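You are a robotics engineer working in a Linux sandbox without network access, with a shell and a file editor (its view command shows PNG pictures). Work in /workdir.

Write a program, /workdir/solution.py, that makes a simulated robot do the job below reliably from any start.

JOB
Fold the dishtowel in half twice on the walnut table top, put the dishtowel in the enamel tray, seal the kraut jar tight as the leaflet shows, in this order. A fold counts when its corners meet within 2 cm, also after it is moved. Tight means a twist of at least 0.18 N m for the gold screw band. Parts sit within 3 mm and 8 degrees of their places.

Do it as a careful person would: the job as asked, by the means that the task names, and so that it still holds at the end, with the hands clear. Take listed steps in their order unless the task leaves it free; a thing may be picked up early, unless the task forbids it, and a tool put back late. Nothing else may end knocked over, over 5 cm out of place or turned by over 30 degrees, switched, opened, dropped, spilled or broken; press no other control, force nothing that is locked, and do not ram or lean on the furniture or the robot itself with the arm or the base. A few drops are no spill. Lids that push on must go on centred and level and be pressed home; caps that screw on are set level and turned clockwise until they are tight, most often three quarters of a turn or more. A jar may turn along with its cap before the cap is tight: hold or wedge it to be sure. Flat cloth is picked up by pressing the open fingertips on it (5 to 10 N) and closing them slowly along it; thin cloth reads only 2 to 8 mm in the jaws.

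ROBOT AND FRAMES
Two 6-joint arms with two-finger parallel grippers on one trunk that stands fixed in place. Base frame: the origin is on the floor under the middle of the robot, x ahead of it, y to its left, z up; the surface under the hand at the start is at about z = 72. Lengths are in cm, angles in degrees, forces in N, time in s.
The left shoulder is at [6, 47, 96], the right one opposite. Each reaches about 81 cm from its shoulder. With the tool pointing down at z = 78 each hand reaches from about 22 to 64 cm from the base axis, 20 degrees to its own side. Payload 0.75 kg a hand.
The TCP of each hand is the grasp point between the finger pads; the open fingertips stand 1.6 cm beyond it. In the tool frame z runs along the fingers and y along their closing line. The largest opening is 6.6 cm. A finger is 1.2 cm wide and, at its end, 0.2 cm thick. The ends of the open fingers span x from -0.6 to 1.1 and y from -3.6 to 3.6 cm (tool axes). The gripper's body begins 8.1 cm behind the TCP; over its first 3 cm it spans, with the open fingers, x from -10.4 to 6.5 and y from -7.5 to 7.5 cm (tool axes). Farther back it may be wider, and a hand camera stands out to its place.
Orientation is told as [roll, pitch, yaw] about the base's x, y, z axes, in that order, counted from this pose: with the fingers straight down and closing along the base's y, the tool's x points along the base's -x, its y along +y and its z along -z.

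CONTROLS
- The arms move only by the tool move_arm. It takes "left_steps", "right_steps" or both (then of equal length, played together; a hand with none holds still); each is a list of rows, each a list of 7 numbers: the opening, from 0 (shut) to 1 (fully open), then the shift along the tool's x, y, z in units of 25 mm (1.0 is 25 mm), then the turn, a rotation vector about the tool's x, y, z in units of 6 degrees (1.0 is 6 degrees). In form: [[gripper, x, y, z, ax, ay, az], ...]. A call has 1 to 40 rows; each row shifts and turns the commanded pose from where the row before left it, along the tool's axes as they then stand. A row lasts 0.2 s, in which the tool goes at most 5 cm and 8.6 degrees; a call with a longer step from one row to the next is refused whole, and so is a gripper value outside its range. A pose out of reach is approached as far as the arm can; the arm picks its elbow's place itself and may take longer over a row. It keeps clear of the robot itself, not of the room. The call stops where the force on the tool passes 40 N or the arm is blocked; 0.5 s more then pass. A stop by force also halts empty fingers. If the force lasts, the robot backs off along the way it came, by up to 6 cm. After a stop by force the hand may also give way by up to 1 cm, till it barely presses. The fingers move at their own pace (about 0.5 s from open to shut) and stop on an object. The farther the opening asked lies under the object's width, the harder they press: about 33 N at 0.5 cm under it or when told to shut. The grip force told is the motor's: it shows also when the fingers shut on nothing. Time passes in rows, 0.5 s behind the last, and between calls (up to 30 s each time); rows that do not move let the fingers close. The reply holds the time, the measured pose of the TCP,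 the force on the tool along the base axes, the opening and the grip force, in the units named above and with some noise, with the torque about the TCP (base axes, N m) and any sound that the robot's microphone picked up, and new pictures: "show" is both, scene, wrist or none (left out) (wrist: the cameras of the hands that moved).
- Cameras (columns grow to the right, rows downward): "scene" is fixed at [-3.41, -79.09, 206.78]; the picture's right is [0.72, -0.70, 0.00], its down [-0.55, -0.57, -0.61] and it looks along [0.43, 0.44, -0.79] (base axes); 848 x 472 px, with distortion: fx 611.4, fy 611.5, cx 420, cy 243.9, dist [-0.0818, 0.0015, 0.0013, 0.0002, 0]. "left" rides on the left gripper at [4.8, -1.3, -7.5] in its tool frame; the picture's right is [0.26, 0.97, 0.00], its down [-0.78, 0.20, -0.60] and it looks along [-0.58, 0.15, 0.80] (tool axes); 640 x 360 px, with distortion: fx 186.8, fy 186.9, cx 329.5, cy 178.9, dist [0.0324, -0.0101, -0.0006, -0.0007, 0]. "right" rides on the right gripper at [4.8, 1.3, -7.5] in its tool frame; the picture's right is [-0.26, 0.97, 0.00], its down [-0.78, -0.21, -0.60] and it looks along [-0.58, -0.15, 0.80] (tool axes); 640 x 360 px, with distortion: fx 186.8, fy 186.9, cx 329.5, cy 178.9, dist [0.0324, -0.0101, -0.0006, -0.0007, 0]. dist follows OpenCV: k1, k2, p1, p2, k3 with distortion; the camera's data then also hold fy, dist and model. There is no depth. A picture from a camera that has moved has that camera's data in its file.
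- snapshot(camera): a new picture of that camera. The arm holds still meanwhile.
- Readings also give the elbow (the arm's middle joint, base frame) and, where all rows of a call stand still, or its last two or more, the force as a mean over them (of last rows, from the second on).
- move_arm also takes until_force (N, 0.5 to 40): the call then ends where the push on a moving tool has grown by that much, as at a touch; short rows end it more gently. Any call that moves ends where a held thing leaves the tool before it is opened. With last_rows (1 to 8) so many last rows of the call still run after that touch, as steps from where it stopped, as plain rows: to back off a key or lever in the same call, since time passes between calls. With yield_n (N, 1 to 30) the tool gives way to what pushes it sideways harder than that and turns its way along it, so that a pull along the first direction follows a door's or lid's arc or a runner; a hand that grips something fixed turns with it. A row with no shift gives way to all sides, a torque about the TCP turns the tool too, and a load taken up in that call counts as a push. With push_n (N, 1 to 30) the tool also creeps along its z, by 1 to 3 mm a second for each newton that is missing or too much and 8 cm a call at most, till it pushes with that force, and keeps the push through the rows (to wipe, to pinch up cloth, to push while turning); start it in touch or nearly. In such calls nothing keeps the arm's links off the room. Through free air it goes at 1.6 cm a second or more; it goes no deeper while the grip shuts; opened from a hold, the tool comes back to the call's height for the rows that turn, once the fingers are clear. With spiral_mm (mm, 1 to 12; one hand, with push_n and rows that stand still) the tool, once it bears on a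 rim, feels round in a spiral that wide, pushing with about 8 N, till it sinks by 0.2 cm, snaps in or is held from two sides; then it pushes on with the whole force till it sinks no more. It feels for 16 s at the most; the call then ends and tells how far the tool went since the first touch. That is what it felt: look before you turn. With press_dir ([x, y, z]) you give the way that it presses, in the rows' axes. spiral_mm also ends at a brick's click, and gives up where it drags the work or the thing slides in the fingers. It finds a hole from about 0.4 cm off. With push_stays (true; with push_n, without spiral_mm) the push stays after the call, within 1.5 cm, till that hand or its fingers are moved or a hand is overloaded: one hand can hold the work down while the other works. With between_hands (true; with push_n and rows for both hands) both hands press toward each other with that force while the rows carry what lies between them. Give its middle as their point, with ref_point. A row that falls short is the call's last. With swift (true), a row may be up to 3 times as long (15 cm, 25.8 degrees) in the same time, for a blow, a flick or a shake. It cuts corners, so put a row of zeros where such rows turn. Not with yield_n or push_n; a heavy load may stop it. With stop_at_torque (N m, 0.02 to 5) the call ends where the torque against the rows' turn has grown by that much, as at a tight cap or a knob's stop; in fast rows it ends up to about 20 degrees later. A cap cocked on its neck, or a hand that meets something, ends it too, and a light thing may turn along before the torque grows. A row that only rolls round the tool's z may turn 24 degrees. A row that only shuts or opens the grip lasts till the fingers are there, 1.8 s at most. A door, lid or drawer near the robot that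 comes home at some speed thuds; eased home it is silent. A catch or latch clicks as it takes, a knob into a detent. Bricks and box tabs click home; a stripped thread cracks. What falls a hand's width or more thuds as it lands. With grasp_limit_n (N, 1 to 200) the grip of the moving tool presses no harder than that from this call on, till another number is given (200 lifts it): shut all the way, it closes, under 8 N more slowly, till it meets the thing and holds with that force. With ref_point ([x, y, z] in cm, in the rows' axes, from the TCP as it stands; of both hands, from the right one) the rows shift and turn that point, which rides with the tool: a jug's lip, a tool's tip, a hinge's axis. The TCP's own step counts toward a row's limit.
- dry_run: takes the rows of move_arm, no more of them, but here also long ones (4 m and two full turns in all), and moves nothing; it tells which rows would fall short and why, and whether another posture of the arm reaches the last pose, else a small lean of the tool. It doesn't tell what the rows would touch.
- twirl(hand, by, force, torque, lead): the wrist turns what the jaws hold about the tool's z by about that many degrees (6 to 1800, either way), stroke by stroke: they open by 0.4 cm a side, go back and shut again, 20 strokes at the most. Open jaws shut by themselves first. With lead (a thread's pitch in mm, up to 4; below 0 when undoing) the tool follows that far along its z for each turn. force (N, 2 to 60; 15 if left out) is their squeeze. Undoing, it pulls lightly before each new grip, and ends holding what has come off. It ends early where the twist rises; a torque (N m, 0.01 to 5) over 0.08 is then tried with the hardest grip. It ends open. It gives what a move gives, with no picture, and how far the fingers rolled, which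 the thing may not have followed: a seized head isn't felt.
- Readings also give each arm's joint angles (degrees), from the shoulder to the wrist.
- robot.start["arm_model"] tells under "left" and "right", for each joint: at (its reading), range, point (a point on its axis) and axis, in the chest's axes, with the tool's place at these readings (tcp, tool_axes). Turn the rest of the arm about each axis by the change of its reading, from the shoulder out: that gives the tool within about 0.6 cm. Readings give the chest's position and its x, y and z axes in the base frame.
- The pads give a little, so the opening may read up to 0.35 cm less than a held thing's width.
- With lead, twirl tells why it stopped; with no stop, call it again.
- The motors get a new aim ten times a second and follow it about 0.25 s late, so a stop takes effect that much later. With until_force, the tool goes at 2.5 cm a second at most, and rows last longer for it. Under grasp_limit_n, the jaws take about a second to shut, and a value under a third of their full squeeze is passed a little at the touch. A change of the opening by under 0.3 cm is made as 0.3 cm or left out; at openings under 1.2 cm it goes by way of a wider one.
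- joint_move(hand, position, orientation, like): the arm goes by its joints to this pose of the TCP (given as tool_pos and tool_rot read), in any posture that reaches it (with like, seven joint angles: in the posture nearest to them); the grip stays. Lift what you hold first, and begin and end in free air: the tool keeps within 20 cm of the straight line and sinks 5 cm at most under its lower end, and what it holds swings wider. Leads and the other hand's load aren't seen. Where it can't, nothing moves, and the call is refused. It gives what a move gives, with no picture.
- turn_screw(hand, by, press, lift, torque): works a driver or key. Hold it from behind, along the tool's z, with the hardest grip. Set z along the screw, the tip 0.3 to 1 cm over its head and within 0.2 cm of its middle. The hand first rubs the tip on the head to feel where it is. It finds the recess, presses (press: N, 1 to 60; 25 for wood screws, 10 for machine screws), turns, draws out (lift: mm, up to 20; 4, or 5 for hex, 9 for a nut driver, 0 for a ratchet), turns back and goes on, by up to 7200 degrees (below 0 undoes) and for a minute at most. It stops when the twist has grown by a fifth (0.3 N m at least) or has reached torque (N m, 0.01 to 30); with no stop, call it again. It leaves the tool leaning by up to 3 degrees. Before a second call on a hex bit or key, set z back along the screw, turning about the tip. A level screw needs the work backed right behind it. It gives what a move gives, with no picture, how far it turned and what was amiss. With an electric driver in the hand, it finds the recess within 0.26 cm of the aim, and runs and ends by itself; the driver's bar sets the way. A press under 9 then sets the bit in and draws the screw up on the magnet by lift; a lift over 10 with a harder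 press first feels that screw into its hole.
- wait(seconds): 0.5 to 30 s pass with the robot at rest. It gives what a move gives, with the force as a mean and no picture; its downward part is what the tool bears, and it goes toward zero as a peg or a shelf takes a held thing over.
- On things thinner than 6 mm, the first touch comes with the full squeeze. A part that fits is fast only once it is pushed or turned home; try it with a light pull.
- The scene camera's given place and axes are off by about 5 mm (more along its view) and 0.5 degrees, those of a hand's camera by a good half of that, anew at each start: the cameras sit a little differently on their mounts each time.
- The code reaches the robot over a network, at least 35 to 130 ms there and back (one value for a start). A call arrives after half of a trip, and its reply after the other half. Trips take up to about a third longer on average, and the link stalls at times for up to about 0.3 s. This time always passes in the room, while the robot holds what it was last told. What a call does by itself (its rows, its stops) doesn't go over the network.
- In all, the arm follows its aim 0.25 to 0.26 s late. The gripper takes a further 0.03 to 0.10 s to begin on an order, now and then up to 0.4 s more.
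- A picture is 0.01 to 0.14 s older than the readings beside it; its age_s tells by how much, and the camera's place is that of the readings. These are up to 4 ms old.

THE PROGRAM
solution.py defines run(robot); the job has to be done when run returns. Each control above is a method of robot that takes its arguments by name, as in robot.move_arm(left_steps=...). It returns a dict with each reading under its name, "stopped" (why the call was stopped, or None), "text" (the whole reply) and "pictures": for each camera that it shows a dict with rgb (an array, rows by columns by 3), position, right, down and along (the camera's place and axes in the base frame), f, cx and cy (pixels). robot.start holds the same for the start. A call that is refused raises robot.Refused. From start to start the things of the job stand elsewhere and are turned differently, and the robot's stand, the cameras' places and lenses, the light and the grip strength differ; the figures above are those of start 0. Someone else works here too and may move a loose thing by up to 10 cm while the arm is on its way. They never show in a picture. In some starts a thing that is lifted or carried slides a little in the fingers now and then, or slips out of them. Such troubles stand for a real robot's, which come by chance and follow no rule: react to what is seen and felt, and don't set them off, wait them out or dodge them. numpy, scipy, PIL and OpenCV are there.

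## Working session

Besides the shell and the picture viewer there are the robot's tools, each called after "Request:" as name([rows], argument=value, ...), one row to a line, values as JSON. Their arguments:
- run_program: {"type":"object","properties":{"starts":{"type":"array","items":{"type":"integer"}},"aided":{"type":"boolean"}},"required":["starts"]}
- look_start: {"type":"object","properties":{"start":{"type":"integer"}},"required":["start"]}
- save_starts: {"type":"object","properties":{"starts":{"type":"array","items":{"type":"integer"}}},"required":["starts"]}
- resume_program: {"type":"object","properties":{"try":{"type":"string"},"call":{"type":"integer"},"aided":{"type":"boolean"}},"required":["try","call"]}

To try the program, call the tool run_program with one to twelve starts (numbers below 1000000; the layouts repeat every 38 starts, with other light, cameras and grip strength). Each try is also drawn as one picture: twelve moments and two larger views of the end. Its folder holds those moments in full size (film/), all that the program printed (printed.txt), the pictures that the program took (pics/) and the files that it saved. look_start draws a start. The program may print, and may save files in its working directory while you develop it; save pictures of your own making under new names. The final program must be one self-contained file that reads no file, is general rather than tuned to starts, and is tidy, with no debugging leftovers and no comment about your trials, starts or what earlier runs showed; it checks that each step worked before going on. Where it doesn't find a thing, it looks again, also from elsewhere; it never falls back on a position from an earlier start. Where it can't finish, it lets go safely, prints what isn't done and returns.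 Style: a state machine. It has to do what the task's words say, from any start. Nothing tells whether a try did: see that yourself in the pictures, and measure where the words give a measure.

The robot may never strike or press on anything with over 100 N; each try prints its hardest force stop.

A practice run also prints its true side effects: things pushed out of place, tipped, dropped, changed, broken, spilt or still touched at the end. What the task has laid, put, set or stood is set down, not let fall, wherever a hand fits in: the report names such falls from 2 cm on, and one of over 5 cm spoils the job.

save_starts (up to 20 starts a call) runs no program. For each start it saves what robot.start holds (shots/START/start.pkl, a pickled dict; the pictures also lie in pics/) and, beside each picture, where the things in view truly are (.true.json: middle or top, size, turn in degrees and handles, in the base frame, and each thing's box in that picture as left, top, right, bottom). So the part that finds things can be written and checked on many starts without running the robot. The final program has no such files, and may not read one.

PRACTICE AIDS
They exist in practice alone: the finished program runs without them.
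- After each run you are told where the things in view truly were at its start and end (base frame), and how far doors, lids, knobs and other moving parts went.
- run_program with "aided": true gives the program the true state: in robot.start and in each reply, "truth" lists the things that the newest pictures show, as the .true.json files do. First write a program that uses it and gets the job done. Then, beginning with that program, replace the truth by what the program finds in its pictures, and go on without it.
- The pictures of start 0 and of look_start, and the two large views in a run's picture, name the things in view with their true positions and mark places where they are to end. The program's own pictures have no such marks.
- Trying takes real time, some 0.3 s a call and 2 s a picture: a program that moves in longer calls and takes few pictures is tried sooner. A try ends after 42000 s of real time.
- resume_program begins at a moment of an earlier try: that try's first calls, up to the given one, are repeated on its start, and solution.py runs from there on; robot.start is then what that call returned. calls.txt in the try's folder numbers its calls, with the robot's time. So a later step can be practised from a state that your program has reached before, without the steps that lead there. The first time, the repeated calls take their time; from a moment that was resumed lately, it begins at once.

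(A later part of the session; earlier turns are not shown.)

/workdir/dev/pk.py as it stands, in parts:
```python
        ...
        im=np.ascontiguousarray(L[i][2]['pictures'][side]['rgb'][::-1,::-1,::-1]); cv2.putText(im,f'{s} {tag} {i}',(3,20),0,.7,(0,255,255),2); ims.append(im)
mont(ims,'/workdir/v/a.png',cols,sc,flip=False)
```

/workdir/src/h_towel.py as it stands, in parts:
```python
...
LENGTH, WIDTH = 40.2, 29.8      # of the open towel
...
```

Request:
run_program(starts=[23,24,25,27,28,30,32,35,36,51,69,49], aided=false)

```text
start 23: the program ran to its end; ended at 797 s after 419 calls; force stops 2, the hardest at 44 N; side effects: none; picture: runs/046_start23/film.png
truly, at the start (base frame, cm): dishtowel middle [42.6, -0.5, 72.1], its own corners [[27.0, 20.2, 72.1], [27.6, -20.0, 72.1], [57.3, -20.6, 72.1], [56.7, 19.7, 72.1]], 100% lying open; walnut table top top [59.0, 2.0, 72.0], turned -90.0 degrees; enamel tray top [47.0, -36.6, 72.4], turned -83.0 degrees; kraut jar middle [58.8, 28.4, 77.7], turned -180.0 degrees; stoneware pickle weight middle [33.0, 30.1, 73.0], turned 137.0 degrees; orange jar gasket middle [66.6, 43.3, 74.4], turned -98.0 degrees; white airlock lid middle [40.7, 25.5, 73.0], turned 42.0 degrees; black rubber bung middle [26.1, 24.5, 72.9], turned 73.0 degrees; clear airlock chamber middle [35.0, 36.8, 74.5], turned 35.0 degrees; green airlock bell middle [40.5, 33.8, 73.5], turned 7.0 degrees; gold screw band middle [46.2, 56.0, 72.9], turned -107.0 degrees; red airlock cap middle [28.5, 37.2, 72.8], turned 165.0 degrees; airlock parts board middle [60.6, 44.2, 73.5], turned -98.0 degrees; kraut jar leaflet middle [76.8, 2.2, 85.3], turned -84.0 degrees
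truly, at the end (base frame, cm): dishtowel middle [43.7, -37.1, 72.8], its own corners [[36.3, -27.3, 72.5], [35.7, -28.5, 72.7], [35.9, -28.5, 72.9], [36.0, -28.9, 72.5]], 27% lying open; walnut table top top [59.0, 2.0, 72.0], turned -90.0 degrees; enamel tray top [47.0, -36.6, 72.4], turned -83.0 degrees; kraut jar middle [39.4, 12.1, 77.7], turned 157.0 degrees; white airlock lid middle [39.4, 12.0, 84.1], turned 0.0 degrees; clear airlock chamber middle [39.3, 12.0, 86.8], turned 11.0 degrees; gold screw band middle [39.4, 12.1, 83.3], turned 114.0 degrees; red airlock cap middle [39.3, 12.0, 89.5], turned 138.0 degrees; enamel tray middle [47.0, -36.6, 73.2], turned -83.0 degrees; airlock parts board middle [60.6, 44.2, 73.5], turned -98.0 degrees
screw: the fingers have slid off the band
The job is done.

start 24: the program ran to its end; ended at 789 s after 388 calls; force stops 1, the hardest at 43 N; side effects: none; picture: runs/046_start24/film.png
truly, at the start (base frame, cm): dishtowel middle [50.9, -0.1, 72.1], its own corners [[35.7, 20.8, 72.1], [35.7, -19.4, 72.1], [65.5, -20.4, 72.1], [65.4, 19.9, 72.1]], 100% lying open; walnut table top top [64.0, 2.0, 72.0], turned -90.0 degrees; kraut jar middle [57.4, 29.1, 77.7], turned -82.0 degrees; stoneware pickle weight middle [37.3, 36.4, 73.0], turned 159.0 degrees; orange jar gasket middle [66.4, 43.7, 74.4], turned -84.0 degrees; white airlock lid middle [47.9, 32.2, 73.0], turned -179.0 degrees; black rubber bung middle [47.3, 52.5, 72.9], turned -145.0 degrees; clear airlock chamber middle [67.5, 28.4, 74.5], turned 75.0 degrees; green airlock bell middle [55.9, 56.1, 73.5], turned 124.0 degrees; gold screw band middle [43.6, 45.1, 72.9], turned -137.0 degrees; red airlock cap middle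 [42.2, 25.6, 72.8], turned -172.0 degrees; airlock parts board middle [60.4, 43.2, 73.5], turned -84.0 degrees
truly, at the end (base frame, cm): dishtowel middle [56.2, -37.0, 72.8], its own corners [[43.8, -36.5, 72.5], [44.5, -37.1, 72.9], [44.5, -36.9, 73.0], [45.1, -37.6, 72.5]], 28% lying open; walnut table top top [64.0, 2.0, 72.0], turned -90.0 degrees; enamel tray top [56.5, -37.2, 72.4], turned -106.0 degrees; kraut jar middle [39.7, 12.5, 77.7], turned -108.0 degrees; stoneware pickle weight middle [39.7, 12.5, 82.2], turned 110.0 degrees; white airlock lid middle [39.7, 12.5, 84.1], turned 134.0 degrees; black rubber bung middle [39.6, 12.5, 85.0], turned 159.0 degrees; clear airlock chamber middle [57.6, -1.9, 73.6], turned -45.0 degrees; green airlock bell middle [55.9, 56.1, 73.5], turned 124.0 degrees; gold screw band middle [39.7, 12.5, 83.3], turned 90.0 degrees; red airlock cap middle [42.2, 25.6, 72.8], turned -172.0 degrees; kraut jar leaflet middle [83.2, 15.2, 85.3], turned -92.0 degrees; airlock parts board middle [60.4, 43.2, 73.5], turned -84.0 degrees; enamel tray middle [56.5, -37.2, 73.2], turned -106.0 degrees
place_jar: a move was cut short: stopped in row 7 (left hand): the held thing left the tool; the commanded pose is now the measured one
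screw: the fingers have slid off the band
finish: the chamber is not on the jar
fetch: there is no way to move the chamber
fetch: there is no way to move the chamber
fetch: there is no way to move the chamber
fetch: there is no way to move the chamber
fetch: there is no way to move the chamber
Not done: seal the jar

start 25: the program ran to its end; ended at 817 s after 404 calls; force stops 2, the hardest at 47 N; side effects: none; picture: runs/046_start25/film.png
truly, at the start (base frame, cm): dishtowel middle [43.2, -1.0, 72.1], its own corners [[28.0, 20.0, 72.1], [28.0, -20.3, 72.1], [57.7, -21.3, 72.1], [57.7, 18.9, 72.1]], 100% lying open; walnut table top top [59.0, 2.0, 72.0], turned -90.0 degrees; enamel tray top [53.7, -38.1, 72.4], turned -100.0 degrees; kraut jar middle [56.8, 25.6, 77.7], turned -82.0 degrees; stoneware pickle weight middle [37.7, 35.9, 73.0], turned 103.0 degrees; orange jar gasket middle [65.9, 44.3, 74.4], turned -95.0 degrees; white airlock lid middle [39.3, 25.3, 73.0], turned 63.0 degrees; black rubber bung middle [54.9, 34.8, 72.9], turned 27.0 degrees; clear airlock chamber middle [37.9, 44.1, 74.5], turned -137.0 degrees; green airlock bell middle [62.6, 33.8, 73.5], turned 21.0 degrees; gold screw band middle [28.7, 27.4, 72.9], turned 42.0 degrees; red airlock cap middle [45.4, 38.5, 72.8], turned 140.0 degrees; airlock parts board middle [59.9, 44.9, 73.5], turned -95.0 degrees
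truly, at the end (base frame, cm): dishtowel middle [50.1, -38.8, 72.9], its own corners [[45.7, -27.4, 72.5], [45.2, -28.2, 72.9], [45.3, -28.1, 73.0], [45.2, -28.9, 72.5]], 26% lying open; walnut table top top [59.0, 2.0, 72.0], turned -90.0 degrees; enamel tray top [53.7, -38.1, 72.4], turned -100.0 degrees; kraut jar middle [37.8, 11.6, 77.7], turned -106.0 degrees; white airlock lid middle [37.8, 11.5, 84.1], turned 28.0 degrees; clear airlock chamber middle [37.8, 11.5, 86.8], turned -177.0 degrees; gold screw band middle [37.8, 11.6, 83.3], turned -49.0 degrees; red airlock cap middle [37.8, 11.5, 89.5], turned 107.0 degrees; enamel tray middle [53.7, -38.1, 73.2], turned -100.0 degrees; airlock parts board middle [59.9, 44.9, 73.5], turned -95.0 degrees
screw: the fingers have slid off the band
The job is done.

start 27: the program ran to its end; ended at 878 s after 437 calls; force stops 2, the hardest at 40 N; side effects: none; picture: runs/046_start27/film.png
truly, at the start (base frame, cm): dishtowel middle [46.0, -10.1, 72.1], its own corners [[30.7, 10.8, 72.1], [30.8, -29.4, 72.1], [60.5, -30.4, 72.1], [60.4, 9.9, 72.1]], 100% lying open; walnut table top top [59.0, -8.0, 72.0], turned -90.0 degrees; enamel tray top [56.1, -48.2, 72.4], turned -69.0 degrees; kraut jar middle [61.2, 21.8, 77.7], turned -165.0 degrees; stoneware pickle weight middle [74.6, 30.3, 73.0], turned 144.0 degrees; orange jar gasket middle [56.5, 33.0, 74.4], turned -90.0 degrees; white airlock lid middle [38.5, 43.1, 73.0], turned 164.0 degrees; black rubber bung middle [37.2, 31.7, 72.9], turned -174.0 degrees; clear airlock chamber middle [55.9, 12.4, 74.5], turned 166.0 degrees; green airlock bell middle [44.9, 44.5, 73.5], turned 37.0 degrees; gold screw band middle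 [45.1, 18.6, 72.9], turned 84.0 degrees; red airlock cap middle [31.4, 22.3, 72.8], turned -89.0 degrees; airlock parts board middle [50.5, 33.0, 73.5], turned -90.0 degrees
truly, at the end (base frame, cm): dishtowel middle [53.2, -49.6, 72.8], its own corners [[43.8, -41.6, 72.6], [43.9, -42.3, 72.9], [44.1, -42.2, 73.0], [44.3, -42.8, 72.5]], 27% lying open; walnut table top top [59.0, -8.0, 72.0], turned -90.0 degrees; enamel tray top [56.1, -48.2, 72.4], turned -69.0 degrees; kraut jar middle [34.1, 7.4, 77.7], turned 166.0 degrees; white airlock lid middle [34.0, 7.4, 84.1], turned 95.0 degrees; clear airlock chamber middle [33.9, 7.4, 86.8], turned 29.0 degrees; gold screw band middle [34.1, 7.4, 83.3], turned -34.0 degrees; red airlock cap middle [33.9, 7.4, 89.5], turned -92.0 degrees; airlock parts board middle [50.5, 33.0, 73.5], turned -90.0 degrees; enamel tray middle [56.1, -48.2, 73.2], turned -69.0 degrees
place_jar: a move was cut short: stopped in row 19 (left hand): the force on the tool passed its limit at 40 N (the readings are from after the stop); the commanded pose is now the measured one
screw: the fingers have slid off the band
fetch: the bell is no longer there
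The job is done.

start 28: the program ran to its end; ended at 769 s after 390 calls; force stops 2, the hardest at 47 N; side effects: none; picture: runs/046_start28/film.png
truly, at the start (base frame, cm): dishtowel middle [50.9, -5.1, 72.1], its own corners [[35.7, 15.8, 72.1], [35.7, -24.4, 72.1], [65.5, -25.4, 72.1], [65.4, 14.9, 72.1]], 100% lying open; walnut table top top [64.0, -3.0, 72.0], turned -90.0 degrees; enamel tray top [61.8, -43.1, 72.4], turned -120.0 degrees; kraut jar middle [64.9, 25.3, 77.7], turned -102.0 degrees; stoneware pickle weight middle [34.5, 39.3, 73.0], turned -136.0 degrees; orange jar gasket middle [61.6, 37.9, 74.4], turned -89.0 degrees; white airlock lid middle [50.7, 50.4, 73.0], turned 12.0 degrees; black rubber bung middle [51.2, 23.6, 72.9], turned 13.0 degrees; clear airlock chamber middle [52.4, 18.6, 74.5], turned 27.0 degrees; green airlock bell middle [56.0, 27.3, 73.5], turned 48.0 degrees; gold screw band middle [32.8, 29.1, 72.9], turned 140.0 degrees; red airlock cap middle [37.5, 19.5, 72.8], turned -43.0 degrees
truly, at the end (base frame, cm): dishtowel middle [61.5, -43.3, 73.0], its own corners [[50.0, -39.3, 72.7], [50.7, -39.3, 72.8], [50.7, -39.2, 73.0], [50.9, -39.9, 72.5]], 26% lying open; walnut table top top [64.0, -3.0, 72.0], turned -90.0 degrees; enamel tray top [61.8, -43.1, 72.4], turned -120.0 degrees; kraut jar middle [35.4, 7.5, 77.7], turned -124.0 degrees; white airlock lid middle [35.4, 7.5, 84.1], turned -56.0 degrees; black rubber bung middle [35.4, 7.5, 85.0], turned 52.0 degrees; clear airlock chamber middle [35.4, 7.5, 86.8], turned 19.0 degrees; gold screw band middle [35.4, 7.5, 83.3], turned 41.0 degrees; red airlock cap middle [35.4, 7.5, 89.5], turned -3.0 degrees; airlock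 parts board middle [55.6, 37.8, 73.5], turned -89.0 degrees; enamel tray middle [61.8, -43.1, 73.2], turned -120.0 degrees
The job is done.

start 30: the program ran to its end; ended at 846 s after 436 calls; force stops 2, the hardest at 45 N; side effects: none; picture: runs/046_start30/film.png
truly, at the start (base frame, cm): dishtowel middle [45.9, -0.1, 72.1], its own corners [[30.7, 20.8, 72.1], [30.7, -19.4, 72.1], [60.5, -20.4, 72.1], [60.4, 19.9, 72.1]], 100% lying open; walnut table top top [59.0, 2.0, 72.0], turned -90.0 degrees; enamel tray top [42.4, -36.7, 72.4], turned -108.0 degrees; kraut jar middle [53.3, 25.4, 77.7], turned 175.0 degrees; stoneware pickle weight middle [35.1, 41.9, 73.0], turned 59.0 degrees; orange jar gasket middle [56.0, 44.6, 74.4], turned -117.0 degrees; white airlock lid middle [70.7, 37.8, 73.0], turned 44.0 degrees; black rubber bung middle [29.6, 39.5, 72.9], turned 33.0 degrees; clear airlock chamber middle [40.6, 22.0, 74.5], turned -18.0 degrees; green airlock bell middle [45.7, 24.4, 73.5], turned 174.0 degrees; gold screw band middle [32.5, 27.9, 72.9], turned -28.0 degrees; red airlock cap middle [40.5, 28.7, 72.8], turned 157.0 degrees; airlock parts board middle [50.7, 47.3, 73.5], turned -117.0 degrees; enamel tray middle [42.4, -36.7, 73.2], turned -108.0 degrees
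truly, at the end (base frame, cm): dishtowel middle [39.3, -36.2, 73.0], its own corners [[35.6, -24.4, 72.6], [41.1, -29.3, 72.8], [34.2, -25.4, 72.8], [35.1, -25.5, 72.5]], 27% lying open; walnut table top top [59.0, 2.0, 72.0], turned -90.0 degrees; enamel tray top [42.4, -36.7, 72.4], turned -108.0 degrees; kraut jar middle [36.4, 10.1, 77.7], turned 129.0 degrees; white airlock lid middle [36.4, 10.0, 84.1], turned -40.0 degrees; black rubber bung middle [36.4, 10.1, 85.0], turned 8.0 degrees; clear airlock chamber middle [36.3, 10.1, 86.8], turned 152.0 degrees; gold screw band middle [36.4, 10.1, 83.3], turned 110.0 degrees; red airlock cap middle [36.3, 10.1, 89.5], turned 138.0 degrees; enamel tray middle [42.4, -36.7, 73.2], turned -108.0 degrees; airlock parts board middle [50.6, 47.3, 73.5], turned -117.0 degrees
The job is done.

start 32: the program ran to its end; ended at 632 s after 257 calls; force stops 0; side effects: none; picture: runs/046_start32/film.png
truly, at the start (base frame, cm): dishtowel middle [46.0, -10.1, 72.1], its own corners [[30.7, 10.8, 72.1], [30.8, -29.4, 72.1], [60.5, -30.4, 72.1], [60.4, 9.9, 72.1]], 100% lying open; walnut table top top [59.0, -8.0, 72.0], turned -90.0 degrees; enamel tray top [54.0, -47.5, 72.4], turned -115.0 degrees; kraut jar middle [60.0, 19.7, 77.7], turned -23.0 degrees; stoneware pickle weight middle [36.5, 30.6, 73.0], turned 77.0 degrees; orange jar gasket middle [56.5, 33.0, 74.4], turned -90.0 degrees; white airlock lid middle [49.0, 16.5, 73.0], turned 51.0 degrees; black rubber bung middle [51.9, 9.1, 73.1], turned -147.0 degrees; clear airlock chamber middle [26.5, 20.0, 74.5], turned 13.0 degrees; green airlock bell middle [32.2, 12.4, 73.5], turned -176.0 degrees; gold screw band middle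 [29.5, 28.0, 72.9], turned 8.0 degrees; red airlock cap middle [56.1, 43.7, 72.8], turned -49.0 degrees; airlock parts board middle [50.5, 33.0, 73.5], turned -90.0 degrees
truly, at the end (base frame, cm): dishtowel middle [54.1, -47.7, 72.9], its own corners [[42.0, -45.2, 72.5], [44.7, -43.9, 72.7], [42.9, -45.6, 72.7], [43.1, -46.8, 72.5]], 27% lying open; walnut table top top [59.0, -8.0, 72.0], turned -90.0 degrees; enamel tray top [54.0, -47.5, 72.4], turned -115.0 degrees; kraut jar middle [31.7, 4.9, 77.7], turned -24.0 degrees; stoneware pickle weight middle [31.6, 4.9, 82.2], turned 52.0 degrees; orange jar gasket middle [33.8, 13.0, 72.2], turned 84.0 degrees; white airlock lid middle [49.0, 16.5, 73.0], turned 51.0 degrees; black rubber bung middle [47.4, 43.5, 72.9], turned 75.0 degrees; clear airlock chamber middle [26.5, 20.0, 74.5], turned 13.0 degrees; green airlock bell middle [35.5, 18.3, 73.5], turned 154.0 degrees; gold screw band middle [29.5, 28.0, 72.9], turned 8.0 degrees; red airlock cap middle [56.1, 43.7, 72.8], turned -49.0 degrees; airlock parts board middle [50.5, 33.0, 73.5], turned -90.0 degrees; enamel tray middle [54.0, -47.5, 73.2], turned -115.0 degrees
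fetch: a move was cut short: stopped in row 19 (left hand): the held thing left the tool; the commanded pose is now the measured one
fetch: the gasket is not in the fingers
fetch: the gasket has slipped out
fetch: the gasket is not in the fingers
fetch: the gasket is not in the fingers
fetch: the gasket has slipped out
Not done: seal the jar

start 35: the program ran to its end; ended at 819 s after 417 calls; force stops 2, the hardest at 43 N; side effects: none; picture: runs/046_start35/film.png
truly, at the start (base frame, cm): dishtowel middle [42.2, -10.7, 72.1], its own corners [[26.6, 10.0, 72.1], [27.2, -30.2, 72.1], [56.9, -30.8, 72.1], [56.3, 9.4, 72.1]], 100% lying open; walnut table top top [59.0, -8.0, 72.0], turned -90.0 degrees; enamel tray top [42.0, -46.4, 72.4], turned -80.0 degrees; kraut jar middle [54.4, 16.4, 77.7], turned -95.0 degrees; stoneware pickle weight middle [45.2, 38.9, 73.0], turned -171.0 degrees; orange jar gasket middle [56.0, 30.9, 74.4], turned -87.0 degrees; white airlock lid middle [44.3, 18.0, 73.0], turned -75.0 degrees; black rubber bung middle [62.0, 30.7, 72.9], turned -73.0 degrees; clear airlock chamber middle [34.6, 30.6, 74.5], turned 47.0 degrees; green airlock bell middle [31.5, 12.7, 73.5], turned -51.0 degrees; gold screw band middle [31.0, 21.4, 72.9], turned 18.0 degrees; red airlock cap middle [60.2, 45.3, 72.8], turned 66.0 degrees; airlock parts board middle [50.0, 30.6, 73.5], turned -87.0 degrees
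truly, at the end (base frame, cm): dishtowel middle [41.0, -47.0, 72.8], its own corners [[33.3, -37.4, 72.6], [32.9, -38.4, 72.9], [33.0, -38.4, 73.0], [33.6, -38.6, 72.5]], 27% lying open; walnut table top top [59.0, -8.0, 72.0], turned -90.0 degrees; enamel tray top [42.0, -46.4, 72.4], turned -80.0 degrees; kraut jar middle [34.6, 7.8, 77.7], turned -106.0 degrees; white airlock lid middle [34.6, 7.7, 84.1], turned -100.0 degrees; black rubber bung middle [34.6, 7.8, 85.0], turned 130.0 degrees; clear airlock chamber middle [34.5, 7.8, 86.8], turned 41.0 degrees; gold screw band middle [34.6, 7.8, 83.3], turned -68.0 degrees; red airlock cap middle [34.5, 7.8, 89.5], turned 23.0 degrees; airlock parts board middle [50.0, 30.6, 73.5], turned -87.0 degrees; enamel tray middle [42.0, -46.4, 73.2], turned -80.0 degrees
The job is done.

start 36: the program ran to its end; ended at 793 s after 396 calls; force stops 2, the hardest at 40 N; side effects: none; picture: runs/046_start36/film.png
truly, at the start (base frame, cm): dishtowel middle [41.6, -1.0, 72.1], its own corners [[27.0, 20.3, 72.1], [25.9, -19.9, 72.1], [55.6, -21.7, 72.1], [56.6, 18.5, 72.1]], 100% lying open; walnut table top top [59.0, 2.0, 72.0], turned -90.0 degrees; enamel tray top [55.2, -40.1, 72.4], turned -87.0 degrees; kraut jar middle [57.5, 25.7, 77.7], turned -79.0 degrees; stoneware pickle weight middle [29.1, 37.5, 73.0], turned -173.0 degrees; orange jar gasket middle [56.5, 43.0, 74.4], turned -90.0 degrees; white airlock lid middle [45.9, 31.3, 73.0], turned -60.0 degrees; black rubber bung middle [56.3, 35.7, 72.9], turned 96.0 degrees; clear airlock chamber middle [45.8, 50.2, 74.5], turned 42.0 degrees; green airlock bell middle [37.9, 25.7, 73.5], turned -92.0 degrees; gold screw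 band middle [30.1, 27.7, 72.9], turned 44.0 degrees; red airlock cap middle [71.9, 36.5, 72.8], turned 149.0 degrees; airlock parts board middle [50.5, 43.0, 73.5], turned -90.0 degrees; kraut jar leaflet middle [75.8, -2.3, 85.3], turned -91.0 degrees
truly, at the end (base frame, cm): dishtowel middle [52.4, -41.1, 72.8], its own corners [[45.7, -30.7, 72.5], [45.9, -31.3, 72.8], [45.9, -31.4, 73.0], [45.4, -32.4, 72.5]], 27% lying open; walnut table top top [59.0, 2.0, 72.0], turned -90.0 degrees; enamel tray top [55.2, -40.1, 72.4], turned -87.0 degrees; kraut jar middle [41.8, 14.4, 77.7], turned -93.0 degrees; white airlock lid middle [41.9, 14.4, 84.1], turned -82.0 degrees; clear airlock chamber middle [41.9, 14.4, 86.8], turned 6.0 degrees; gold screw band middle [41.8, 14.4, 83.5], turned 116.0 degrees; red airlock cap middle [41.9, 14.4, 89.5], turned -133.0 degrees; airlock parts board middle [50.5, 43.0, 73.5], turned -90.0 degrees; enamel tray middle [55.2, -40.1, 73.2], turned -87.0 degrees
The job is done.

start 51: the program ran to its end; ended at 893 s after 423 calls; force stops 1, the hardest at 40 N; side effects: kraut lock on the floor; picture: runs/046_start51/film.png
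truly, at the start (base frame, cm): dishtowel middle [41.0, -5.1, 72.1], its own corners [[25.7, 15.8, 72.1], [25.8, -24.4, 72.1], [55.5, -25.4, 72.1], [55.4, 14.9, 72.1]], 100% lying open; walnut table top top [54.0, -3.0, 72.0], turned -90.0 degrees; enamel tray top [46.4, -44.2, 72.4], turned -101.0 degrees; kraut jar middle [50.3, 21.0, 77.7], turned -96.0 degrees; stoneware pickle weight middle [53.9, 29.7, 73.0], turned -98.0 degrees; orange jar gasket middle [62.3, 44.4, 74.4], turned -69.0 degrees; white airlock lid middle [38.5, 21.5, 73.0], turned -90.0 degrees; black rubber bung middle [42.5, 16.4, 72.9], turned 11.0 degrees; clear airlock chamber middle [36.3, 45.3, 74.5], turned -61.0 degrees; green airlock bell middle [23.6, 38.3, 73.5], turned -63.0 degrees; gold screw band middle [28.8, 21.1, 72.9], turned -162.0 degrees; red airlock cap middle [37.4, 34.6, 72.8], turned -117.0 degrees; airlock parts board middle [56.7, 42.3, 73.5], turned -69.0 degrees
truly, at the end (base frame, cm): dishtowel middle [43.0, -42.9, 72.8], its own corners [[37.6, -31.8, 72.5], [38.9, -35.3, 72.8], [37.6, -32.8, 73.2], [38.0, -32.7, 72.5]], 27% lying open; walnut table top top [54.0, -3.0, 72.0], turned -90.0 degrees; enamel tray top [46.4, -44.2, 72.4], turned -101.0 degrees; kraut jar middle [34.4, 7.6, 77.7], turned -100.0 degrees; stoneware pickle weight middle [34.4, 7.5, 82.2], turned -131.0 degrees; white airlock lid middle [34.3, 7.6, 84.1], turned -105.0 degrees; black rubber bung middle [34.4, 7.5, 85.1], turned -164.0 degrees; green airlock bell middle [23.6, 38.3, 73.5], turned -63.0 degrees; gold screw band middle [34.4, 7.6, 83.3], turned 120.0 degrees; red airlock cap middle [37.4, 34.6, 72.8], turned -117.0 degrees; enamel tray middle [46.4, -44.2, 73.2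], turned -101.0 degrees; kraut jar leaflet middle [77.3, 7.0, 85.3], turned -89.0 degrees
insert: the chamber does not go in
finish: the chamber is not on the jar
fetch: the chamber is not to be found
finish: the chamber is not on the jar
fetch: the chamber is not to be found
finish: the chamber is not on the jar
Not done: seal the jar

start 69: the program ran to its end; ended at 1012 s after 526 calls; force stops 2, the hardest at 43 N; side effects: none; picture: runs/046_start69/film.png
truly, at the start (base frame, cm): dishtowel middle [46.9, -4.8, 72.1], its own corners [[31.3, 15.9, 72.1], [32.0, -24.3, 72.1], [61.7, -24.8, 72.1], [58.8, 12.5, 76.3]], 100% lying open; walnut table top top [54.0, -3.0, 72.0], turned -90.0 degrees; enamel tray top [49.8, -41.6, 72.4], turned -109.0 degrees; kraut jar middle [49.2, 20.0, 77.7], turned 87.0 degrees; stoneware pickle weight middle [42.2, 32.9, 73.0], turned 162.0 degrees; orange jar gasket middle [62.5, 43.9, 74.4], turned -75.0 degrees; white airlock lid middle [37.5, 20.1, 73.0], turned 149.0 degrees; black rubber bung middle [55.7, 46.0, 73.9], turned 24.0 degrees; clear airlock chamber middle [29.0, 42.9, 74.5], turned -123.0 degrees; green airlock bell middle [58.7, 13.5, 73.5], turned 43.0 degrees; gold screw band middle [28.0, 27.0, 72.9], turned 46.0 degrees; red airlock cap middle [26.7, 40.4, 72.8], turned 17.0 degrees; airlock parts board middle [56.8, 42.3, 73.5], turned -75.0 degrees; kraut jar leaflet middle [75.3, 11.8, 85.3], turned -96.0 degrees
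truly, at the end (base frame, cm): dishtowel middle [48.8, -40.1, 72.9], its own corners [[36.7, -39.6, 72.6], [39.0, -38.0, 72.8], [37.4, -39.5, 72.9], [37.6, -39.8, 72.5]], 27% lying open; walnut table top top [54.0, -3.0, 72.0], turned -90.0 degrees; enamel tray top [49.8, -41.6, 72.4], turned -109.0 degrees; kraut jar middle [32.7, 7.5, 77.7], turned 37.0 degrees; white airlock lid middle [32.7, 7.5, 84.1], turned 93.0 degrees; clear airlock chamber middle [32.6, 7.6, 86.8], turned 90.0 degrees; gold screw band middle [32.7, 7.5, 83.3], turned -83.0 degrees; red airlock cap middle [32.6, 7.6, 89.5], turned -2.0 degrees; enamel tray middle [49.8, -41.6, 73.2], turned -109.0 degrees; airlock parts board middle [56.7, 42.3, 73.5], turned -74.0 degrees
screw: the fingers have slid off the band
screw: the fingers have slid off the band
finish: the chamber does not sit right
finish: the chamber is not on the jar
The job is done.

start 49: the program ran to its end; ended at 911 s after 421 calls; force stops 1, the hardest at 40 N; side effects: none; picture: runs/046_start49/film.png
truly, at the start (base frame, cm): dishtowel middle [40.9, -5.1, 72.1], its own corners [[25.7, 15.8, 72.1], [25.7, -24.4, 72.1], [55.5, -25.4, 72.1], [55.4, 14.9, 72.1]], 100% lying open; walnut table top top [54.0, -3.0, 72.0], turned -90.0 degrees; enamel tray top [53.4, -42.0, 72.4], turned -64.0 degrees; kraut jar middle [50.2, 23.0, 77.7], turned -82.0 degrees; stoneware pickle weight middle [34.5, 34.6, 73.0], turned -134.0 degrees; orange jar gasket middle [59.2, 39.2, 74.4], turned -124.0 degrees; white airlock lid middle [30.5, 24.7, 73.0], turned 24.0 degrees; black rubber bung middle [32.7, 16.5, 72.9], turned 171.0 degrees; clear airlock chamber middle [44.3, 17.7, 73.6],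 turned 1.0 degrees; green airlock bell middle [60.6, 24.2, 73.5], turned -45.0 degrees; gold screw band middle [36.4, 43.7, 72.9], turned 162.0 degrees; red airlock cap middle [37.3, 21.2, 72.8], turned 2.0 degrees
truly, at the end (base frame, cm): dishtowel middle [50.7, -43.7, 72.8], its own corners [[40.2, -37.0, 72.6], [40.4, -38.0, 72.9], [40.5, -37.9, 73.0], [41.1, -38.2, 72.5]], 28% lying open; walnut table top top [54.0, -3.0, 72.0], turned -90.0 degrees; enamel tray top [53.4, -42.0, 72.4], turned -64.0 degrees; kraut jar middle [33.8, 7.1, 77.7], turned -99.0 degrees; stoneware pickle weight middle [33.7, 7.1, 82.2], turned -163.0 degrees; white airlock lid middle [33.7, 7.0, 84.1], turned -6.0 degrees; black rubber bung middle [33.7, 7.1, 85.0], turned -137.0 degrees; clear airlock chamber middle [31.8, 18.6, 73.6], turned 106.0 degrees; green airlock bell middle [60.6, 24.2, 73.5], turned -45.0 degrees; gold screw band middle [33.8, 7.1, 83.3], turned -79.0 degrees; red airlock cap middle [37.3, 21.2, 72.8], turned 2.0 degrees; enamel tray middle [53.4, -42.0, 73.2], turned -64.0 degrees
fetch: the chamber is no longer there
fetch: the chamber is not to be found
finish: the chamber is not on the jar
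fetch: the chamber is not to be found
finish: the chamber is not on the jar
fetch: the chamber is not to be found
Not done: seal the jar
```

```bash
cd /workdir
cp solution.py dev/sol_046.py; ls runs/046_start30 runs/046_start30/film; ls runs/046_start30/pics | wc -l; ls runs/046_start30/pics | head -150 | tr '\n' ' '; head -c 1500 runs/046_start30/calls.txt; cat dev/pv.py
```

```text
runs/046_start30:
calls.txt
film
film.png
pics
printed.txt
solution.py

runs/046_start30/film:
00_0s.png
01_26s.png
02_83s.png
03_132s.png
04_165s.png
05_213s.png
06_280s.png
07_350s.png
08_434s.png
09_538s.png
10_702s.png
11_846s.png
286
000_left.json 000_left.png 000_right.json 000_right.png 000_scene.json 000_scene.png 001_left.json 001_left.png 001_right.json 001_right.png 002_left.json 002_left.png 002_right.json 002_right.png 003_left.json 003_left.png 003_right.json 003_right.png 005_left.json 005_left.png 005_right.json 005_right.png 006_left.json 006_left.png 006_right.json 006_right.png 007_left.json 007_left.png 007_right.json 007_right.png 009_left.json 009_left.png 009_right.json 009_right.png 010_left.json 010_left.png 010_right.json 010_right.png 011_left.json 011_left.png 011_right.json 011_right.png 013_left.json 013_left.png 013_right.json 013_right.png 014_left.json 014_left.png 014_right.json 014_right.png 015_left.json 015_left.png 015_right.json 015_right.png 017_left.json 017_left.png 017_right.json 017_right.png 018_left.json 018_left.png 018_right.json 018_right.png 022_left.json 022_left.png 023_left.json 023_left.png 025_left.json 025_left.png 026_left.json 026_left.png 027_left.json 027_left.png 029_left.json 029_left.png 030_left.json 030_left.png 031_left.json 031_left.png 033_left.json 033_left.png 035_right.json 035_right.png 043_left.json 043_left.png 044_right.json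 044_right.png 049_left.json 049_left.png 050_right.json 050_right.png 058_right.json 058_right.png 060_right.json 060_right.png 066_left.json 066_left.png 073_right.json 073_right.png 077_right.json 077_right.png 090_right.json 090_right.png 093_left.json 093_left.png 094_left.json 094_left.png 095_left.json 095_left.png 110_left.json 110_left.png 112_left.json 112_left.png 116_left.json 116_left.png 117_left.json 117_left.png 118_left.json 118_left.png 128_left.json 128_left.png 131_left.json 131_left.png 132_right.json 132_right.png 147_left.json 147_left.png 149_left.json 149_left.png 152_left.json 152_left.png 153_left.json 153_left.png 155_left.json 155_left.png 162_left.json 162_left.png 166_left.json 166_left.png 167_right.json 167_right.png 178_left.json 178_left.png 181_left.json 181_left.png 183_right.json 183_right.png 185_left.json 185_left.png 186_left.json 186_left.png 1 2.2 s move_arm
2 4.1 s move_arm
3 5.9 s move_arm
4 8.4 s move_arm
5 10.4 s move_arm
6 12.4 s move_arm
7 14.5 s move_arm
8 16.8 s move_arm
9 18.8 s move_arm
10 21.0 s move_arm
11 23.1 s move_arm
12 25.6 s move_arm
13 28.1 s move_arm
14 30.9 s move_arm
15 63.0 s move_arm
16 66.7 s move_arm
17 69.1 s move_arm
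18 71.5 s move_arm
19 74.0 s move_arm
20 76.2 s move_arm
21 78.8 s move_arm
22 80.8 s move_arm
23 83.5 s move_arm
24 106.8 s move_arm
25 109.5 s move_arm
26 111.6 s move_arm
27 112.9 s move_arm
28 115.2 s move_arm
29 122.8 s move_arm
30 124.8 s move_arm
31 124.9 s snapshot
32 125.0 s snapshot
33 127.5 s move_arm
34 131.6 s move_arm
35 135.4 s move_arm
36 135.5 s snapshot
37 135.6 s snapshot
38 137.4 s move_arm
39 139.7 s move_arm
40 140.8 s move_arm
41 145.5 s move_arm
42 147.1 s move_arm
43 147.2 s snapshot
44 148.6 s move_arm
45 148.7 s snapshot
46 151.5 s move_arm
47 153.3 s move_arm
48 154.9 s move_arm
49 158.9 s move_arm
50 161.6 s move_arm
51 165.0 s move_arm
52 169.4 s move_arm
53 172.9 s move_arm
54 175.9 s move_arm
55 178.9 s move_arm
56 182.3 s move_arm
57 189.3 s move_arm
58 192.4 s move_arm
59 195.8 s move_arm
60 197.7 s move_arm
61 198.8 s move_arm
62 200.1 s move_arm
63 201.9 s move_arm
64 206.3 s move_arm
65 212.5 s move_arm
66 215.3 s move_arm
67 217.2 s move_arm
68 220.2 s move_arm
69 222.6 s move_arm
70 224.8 s move_arm
71 228.5 s move_arm
72 231.9 s move_arm
73 235.2 s move_arm
74 236.5 s move_arm
75 237.9 s move_arm
76 239.1 s move_arm
77 240.3 s move_import os,pickle,re,sys
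exec(open('/workdir/dev/data.py').read())
# pv.py COLS R K HEIGHT run_start:call:side ...   crops round the jar's axis at a height
cols,r,k,h=int(sys.argv[1]),int(sys.argv[2]),float(sys.argv[3]),float(sys.argv[4]); ims=[]; C={}
for a in sys.argv[5:]:
    d,c,side=a.split(':')
    if d not in C: C[d]=load('/workdir/runs/'+d.replace('_','_start'))[1]
    v=min((v for v in C[d] if v.arm.name[0]==side),key=lambda v:abs(v.call-int(c)))
    im=np.ascontiguousarray(draw(v,[],at_height(v.T['jar']['centre'],72+h),r,k)); cv2.putText(im,f'{d} {v.call}',(4,14),0,.5,(0,255,255),1); ims.append(im)
sheet(ims,cols)
```

View /workdir/runs/046_start30/film.png

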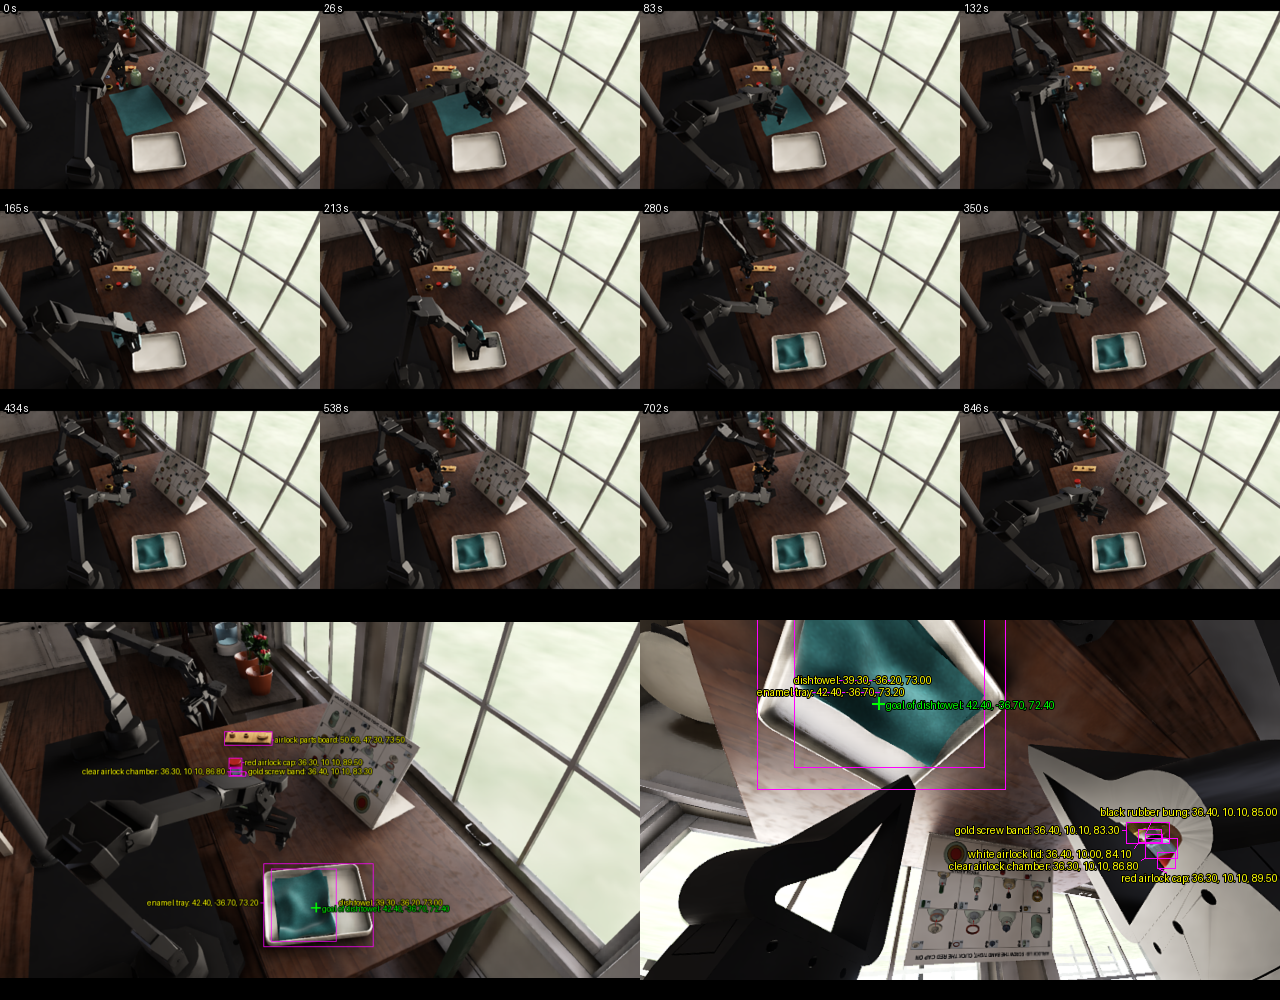

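```bash
cd /workdir; cat > dev/rs.py <<'E'
# rs.py COLS WIDTH run_start:pic:side ...  raw picture sheet -> v/a.png
import sys,cv2,numpy as np
cols,w=int(sys.argv[1]),int(sys.argv[2]); ims=[]
for a in sys.argv[3:]:
    d,c,side=a.split(':'); side={'l':'left','r':'right','s':'scene'}[side]
    im=cv2.imread(f'/workdir/runs/{d.replace("_","_start")}/pics/{int(c):03d}_{side}.png')
    im=cv2.resize(im,(w,w*360//640),interpolation=cv2.INTER_AREA); cv2.putText(im,a,(4,14),0,.5,(0,255,255),1); ims.append(im)
while len(ims)%cols: ims.append(ims[0]*0)
cv2.imwrite('/workdir/v/a.png',np.vstack([np.hstack(ims[i:i+cols]) for i in range(0,len(ims),cols)]))
E
for s in 30 32 51 69 23 28; do echo $s; grep -n snapshot runs/046_start$s/calls.txt | head -7 | cut -d: -f2| tr '\n' ';'; echo; ls runs/046_start$s/pics | grep png | sed 's/.png//;s/ight//;s/eft//' | sed -n '30,75p' | tr '\n' ' '; echo; done
```

```text
30
31 124.9 s snapshot;32 125.0 s snapshot;36 135.5 s snapshot;37 135.6 s snapshot;43 147.2 s snapshot;45 148.7 s snapshot;88 259.3 s snapshot;
018_l 018_r 022_l 023_l 025_l 026_l 027_l 029_l 030_l 031_l 033_l 035_r 043_l 044_r 049_l 050_r 058_r 060_r 066_l 073_r 077_r 090_r 093_l 094_l 095_l 110_l 112_l 116_l 117_l 118_l 128_l 131_l 132_r 147_l 149_l 152_l 153_l 155_l 162_l 166_l 167_r 178_l 181_l 183_r 185_l 186_l 
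32
51 173.9 s snapshot;52 174.0 s snapshot;56 184.2 s snapshot;57 184.3 s snapshot;63 196.7 s snapshot;65 198.1 s snapshot;126 337.0 s snapshot;
018_l 018_r 022_l 023_l 025_l 026_l 027_l 029_l 030_l 031_l 035_l 036_l 038_l 048_l 049_l 060_l 062_r 068_l 069_r 074_l 075_r 082_r 084_r 090_l 096_r 100_r 113_r 115_l 116_l 117_l 119_l 120_l 128_l 129_l 137_l 152_l 154_l 157_l 159_l 160_l 168_l 172_l 173_r 174_l 176_l 179_l 
51
50 166.2 s snapshot;51 166.2 s snapshot;55 176.4 s snapshot;56 176.4 s snapshot;62 188.8 s snapshot;64 190.3 s snapshot;107 299.4 s snapshot;
018_l 018_r 022_l 023_l 025_l 026_l 027_l 029_l 030_l 032_l 035_l 036_l 038_l 047_l 048_l 057_l 058_r 067_l 068_r 073_l 074_r 081_r 083_r 089_l 095_r 099_r 112_r 114_l 116_l 117_l 131_l 133_l 137_l 138_l 139_l 149_l 152_l 153_r 166_l 168_l 172_l 173_l 174_l 184_l 187_l 188_r 
69
38 145.7 s snapshot;39 145.8 s snapshot;43 156.0 s snapshot;44 156.1 s snapshot;50 168.9 s snapshot;52 170.5 s snapshot;96 275.7 s snapshot;
018_l 018_r 022_l 023_l 025_l 026_l 027_l 029_l 030_l 032_l 035_l 036_l 043_l 044_r 053_l 054_r 059_l 060_r 067_r 070_r 076_l 082_r 086_r 099_r 102_l 103_l 104_l 120_l 122_l 125_l 127_l 128_l 137_l 140_l 141_r 142_l 144_l 148_l 149_r 162_l 164_l 167_l 168_l 170_l 176_l 180_l 
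23
30 128.3 s snapshot;31 128.4 s snapshot;35 138.5 s snapshot;36 138.6 s snapshot;42 150.6 s snapshot;44 151.9 s snapshot;87 256.6 s snapshot;
018_l 018_r 022_l 023_l 025_l 026_l 027_l 029_l 030_l 031_l 033_l 035_r 042_l 043_r 048_l 049_r 057_r 059_r 065_l 071_r 075_r 088_r 090_l 091_l 092_l 108_l 110_l 114_l 115_l 116_l 125_l 128_l 129_r 130_l 133_l 136_l 137_r 150_l 152_l 155_l 157_l 158_l 166_l 170_l 171_r 183_l 
28
35 136.3 s snapshot;36 136.4 s snapshot;40 146.6 s snapshot;41 146.6 s snapshot;47 158.3 s snapshot;91 266.2 s snapshot;107 297.8 s snapshot;
018_l 018_r 022_l 023_l 025_l 026_l 027_l 029_l 030_l 031_l 038_l 039_r 048_l 049_r 054_l 055_r 062_r 068_l 075_r 079_r 092_r 094_l 095_l 096_l 112_l 114_l 118_l 119_l 120_l 128_l 131_l 132_r 145_l 147_l 151_l 152_l 153_l 161_l 164_l 165_r 177_l 179_l 181_r 183_l 185_l 186_l 
```

```bash
cd /workdir; python3 dev/rs.py 4 480 046_30:44:r 046_30:50:r 046_30:58:r 046_30:60:r 046_32:69:r 046_32:75:r 046_32:82:r 046_32:84:r 046_51:68:r 046_51:74:r 046_51:81:r 046_51:83:r 046_69:54:r 046_69:60:r 046_69:67:r 046_69:70:r  046_23:43:r 046_23:49:r 046_23:57:r 046_23:59:r
```

```text
(no output)
```

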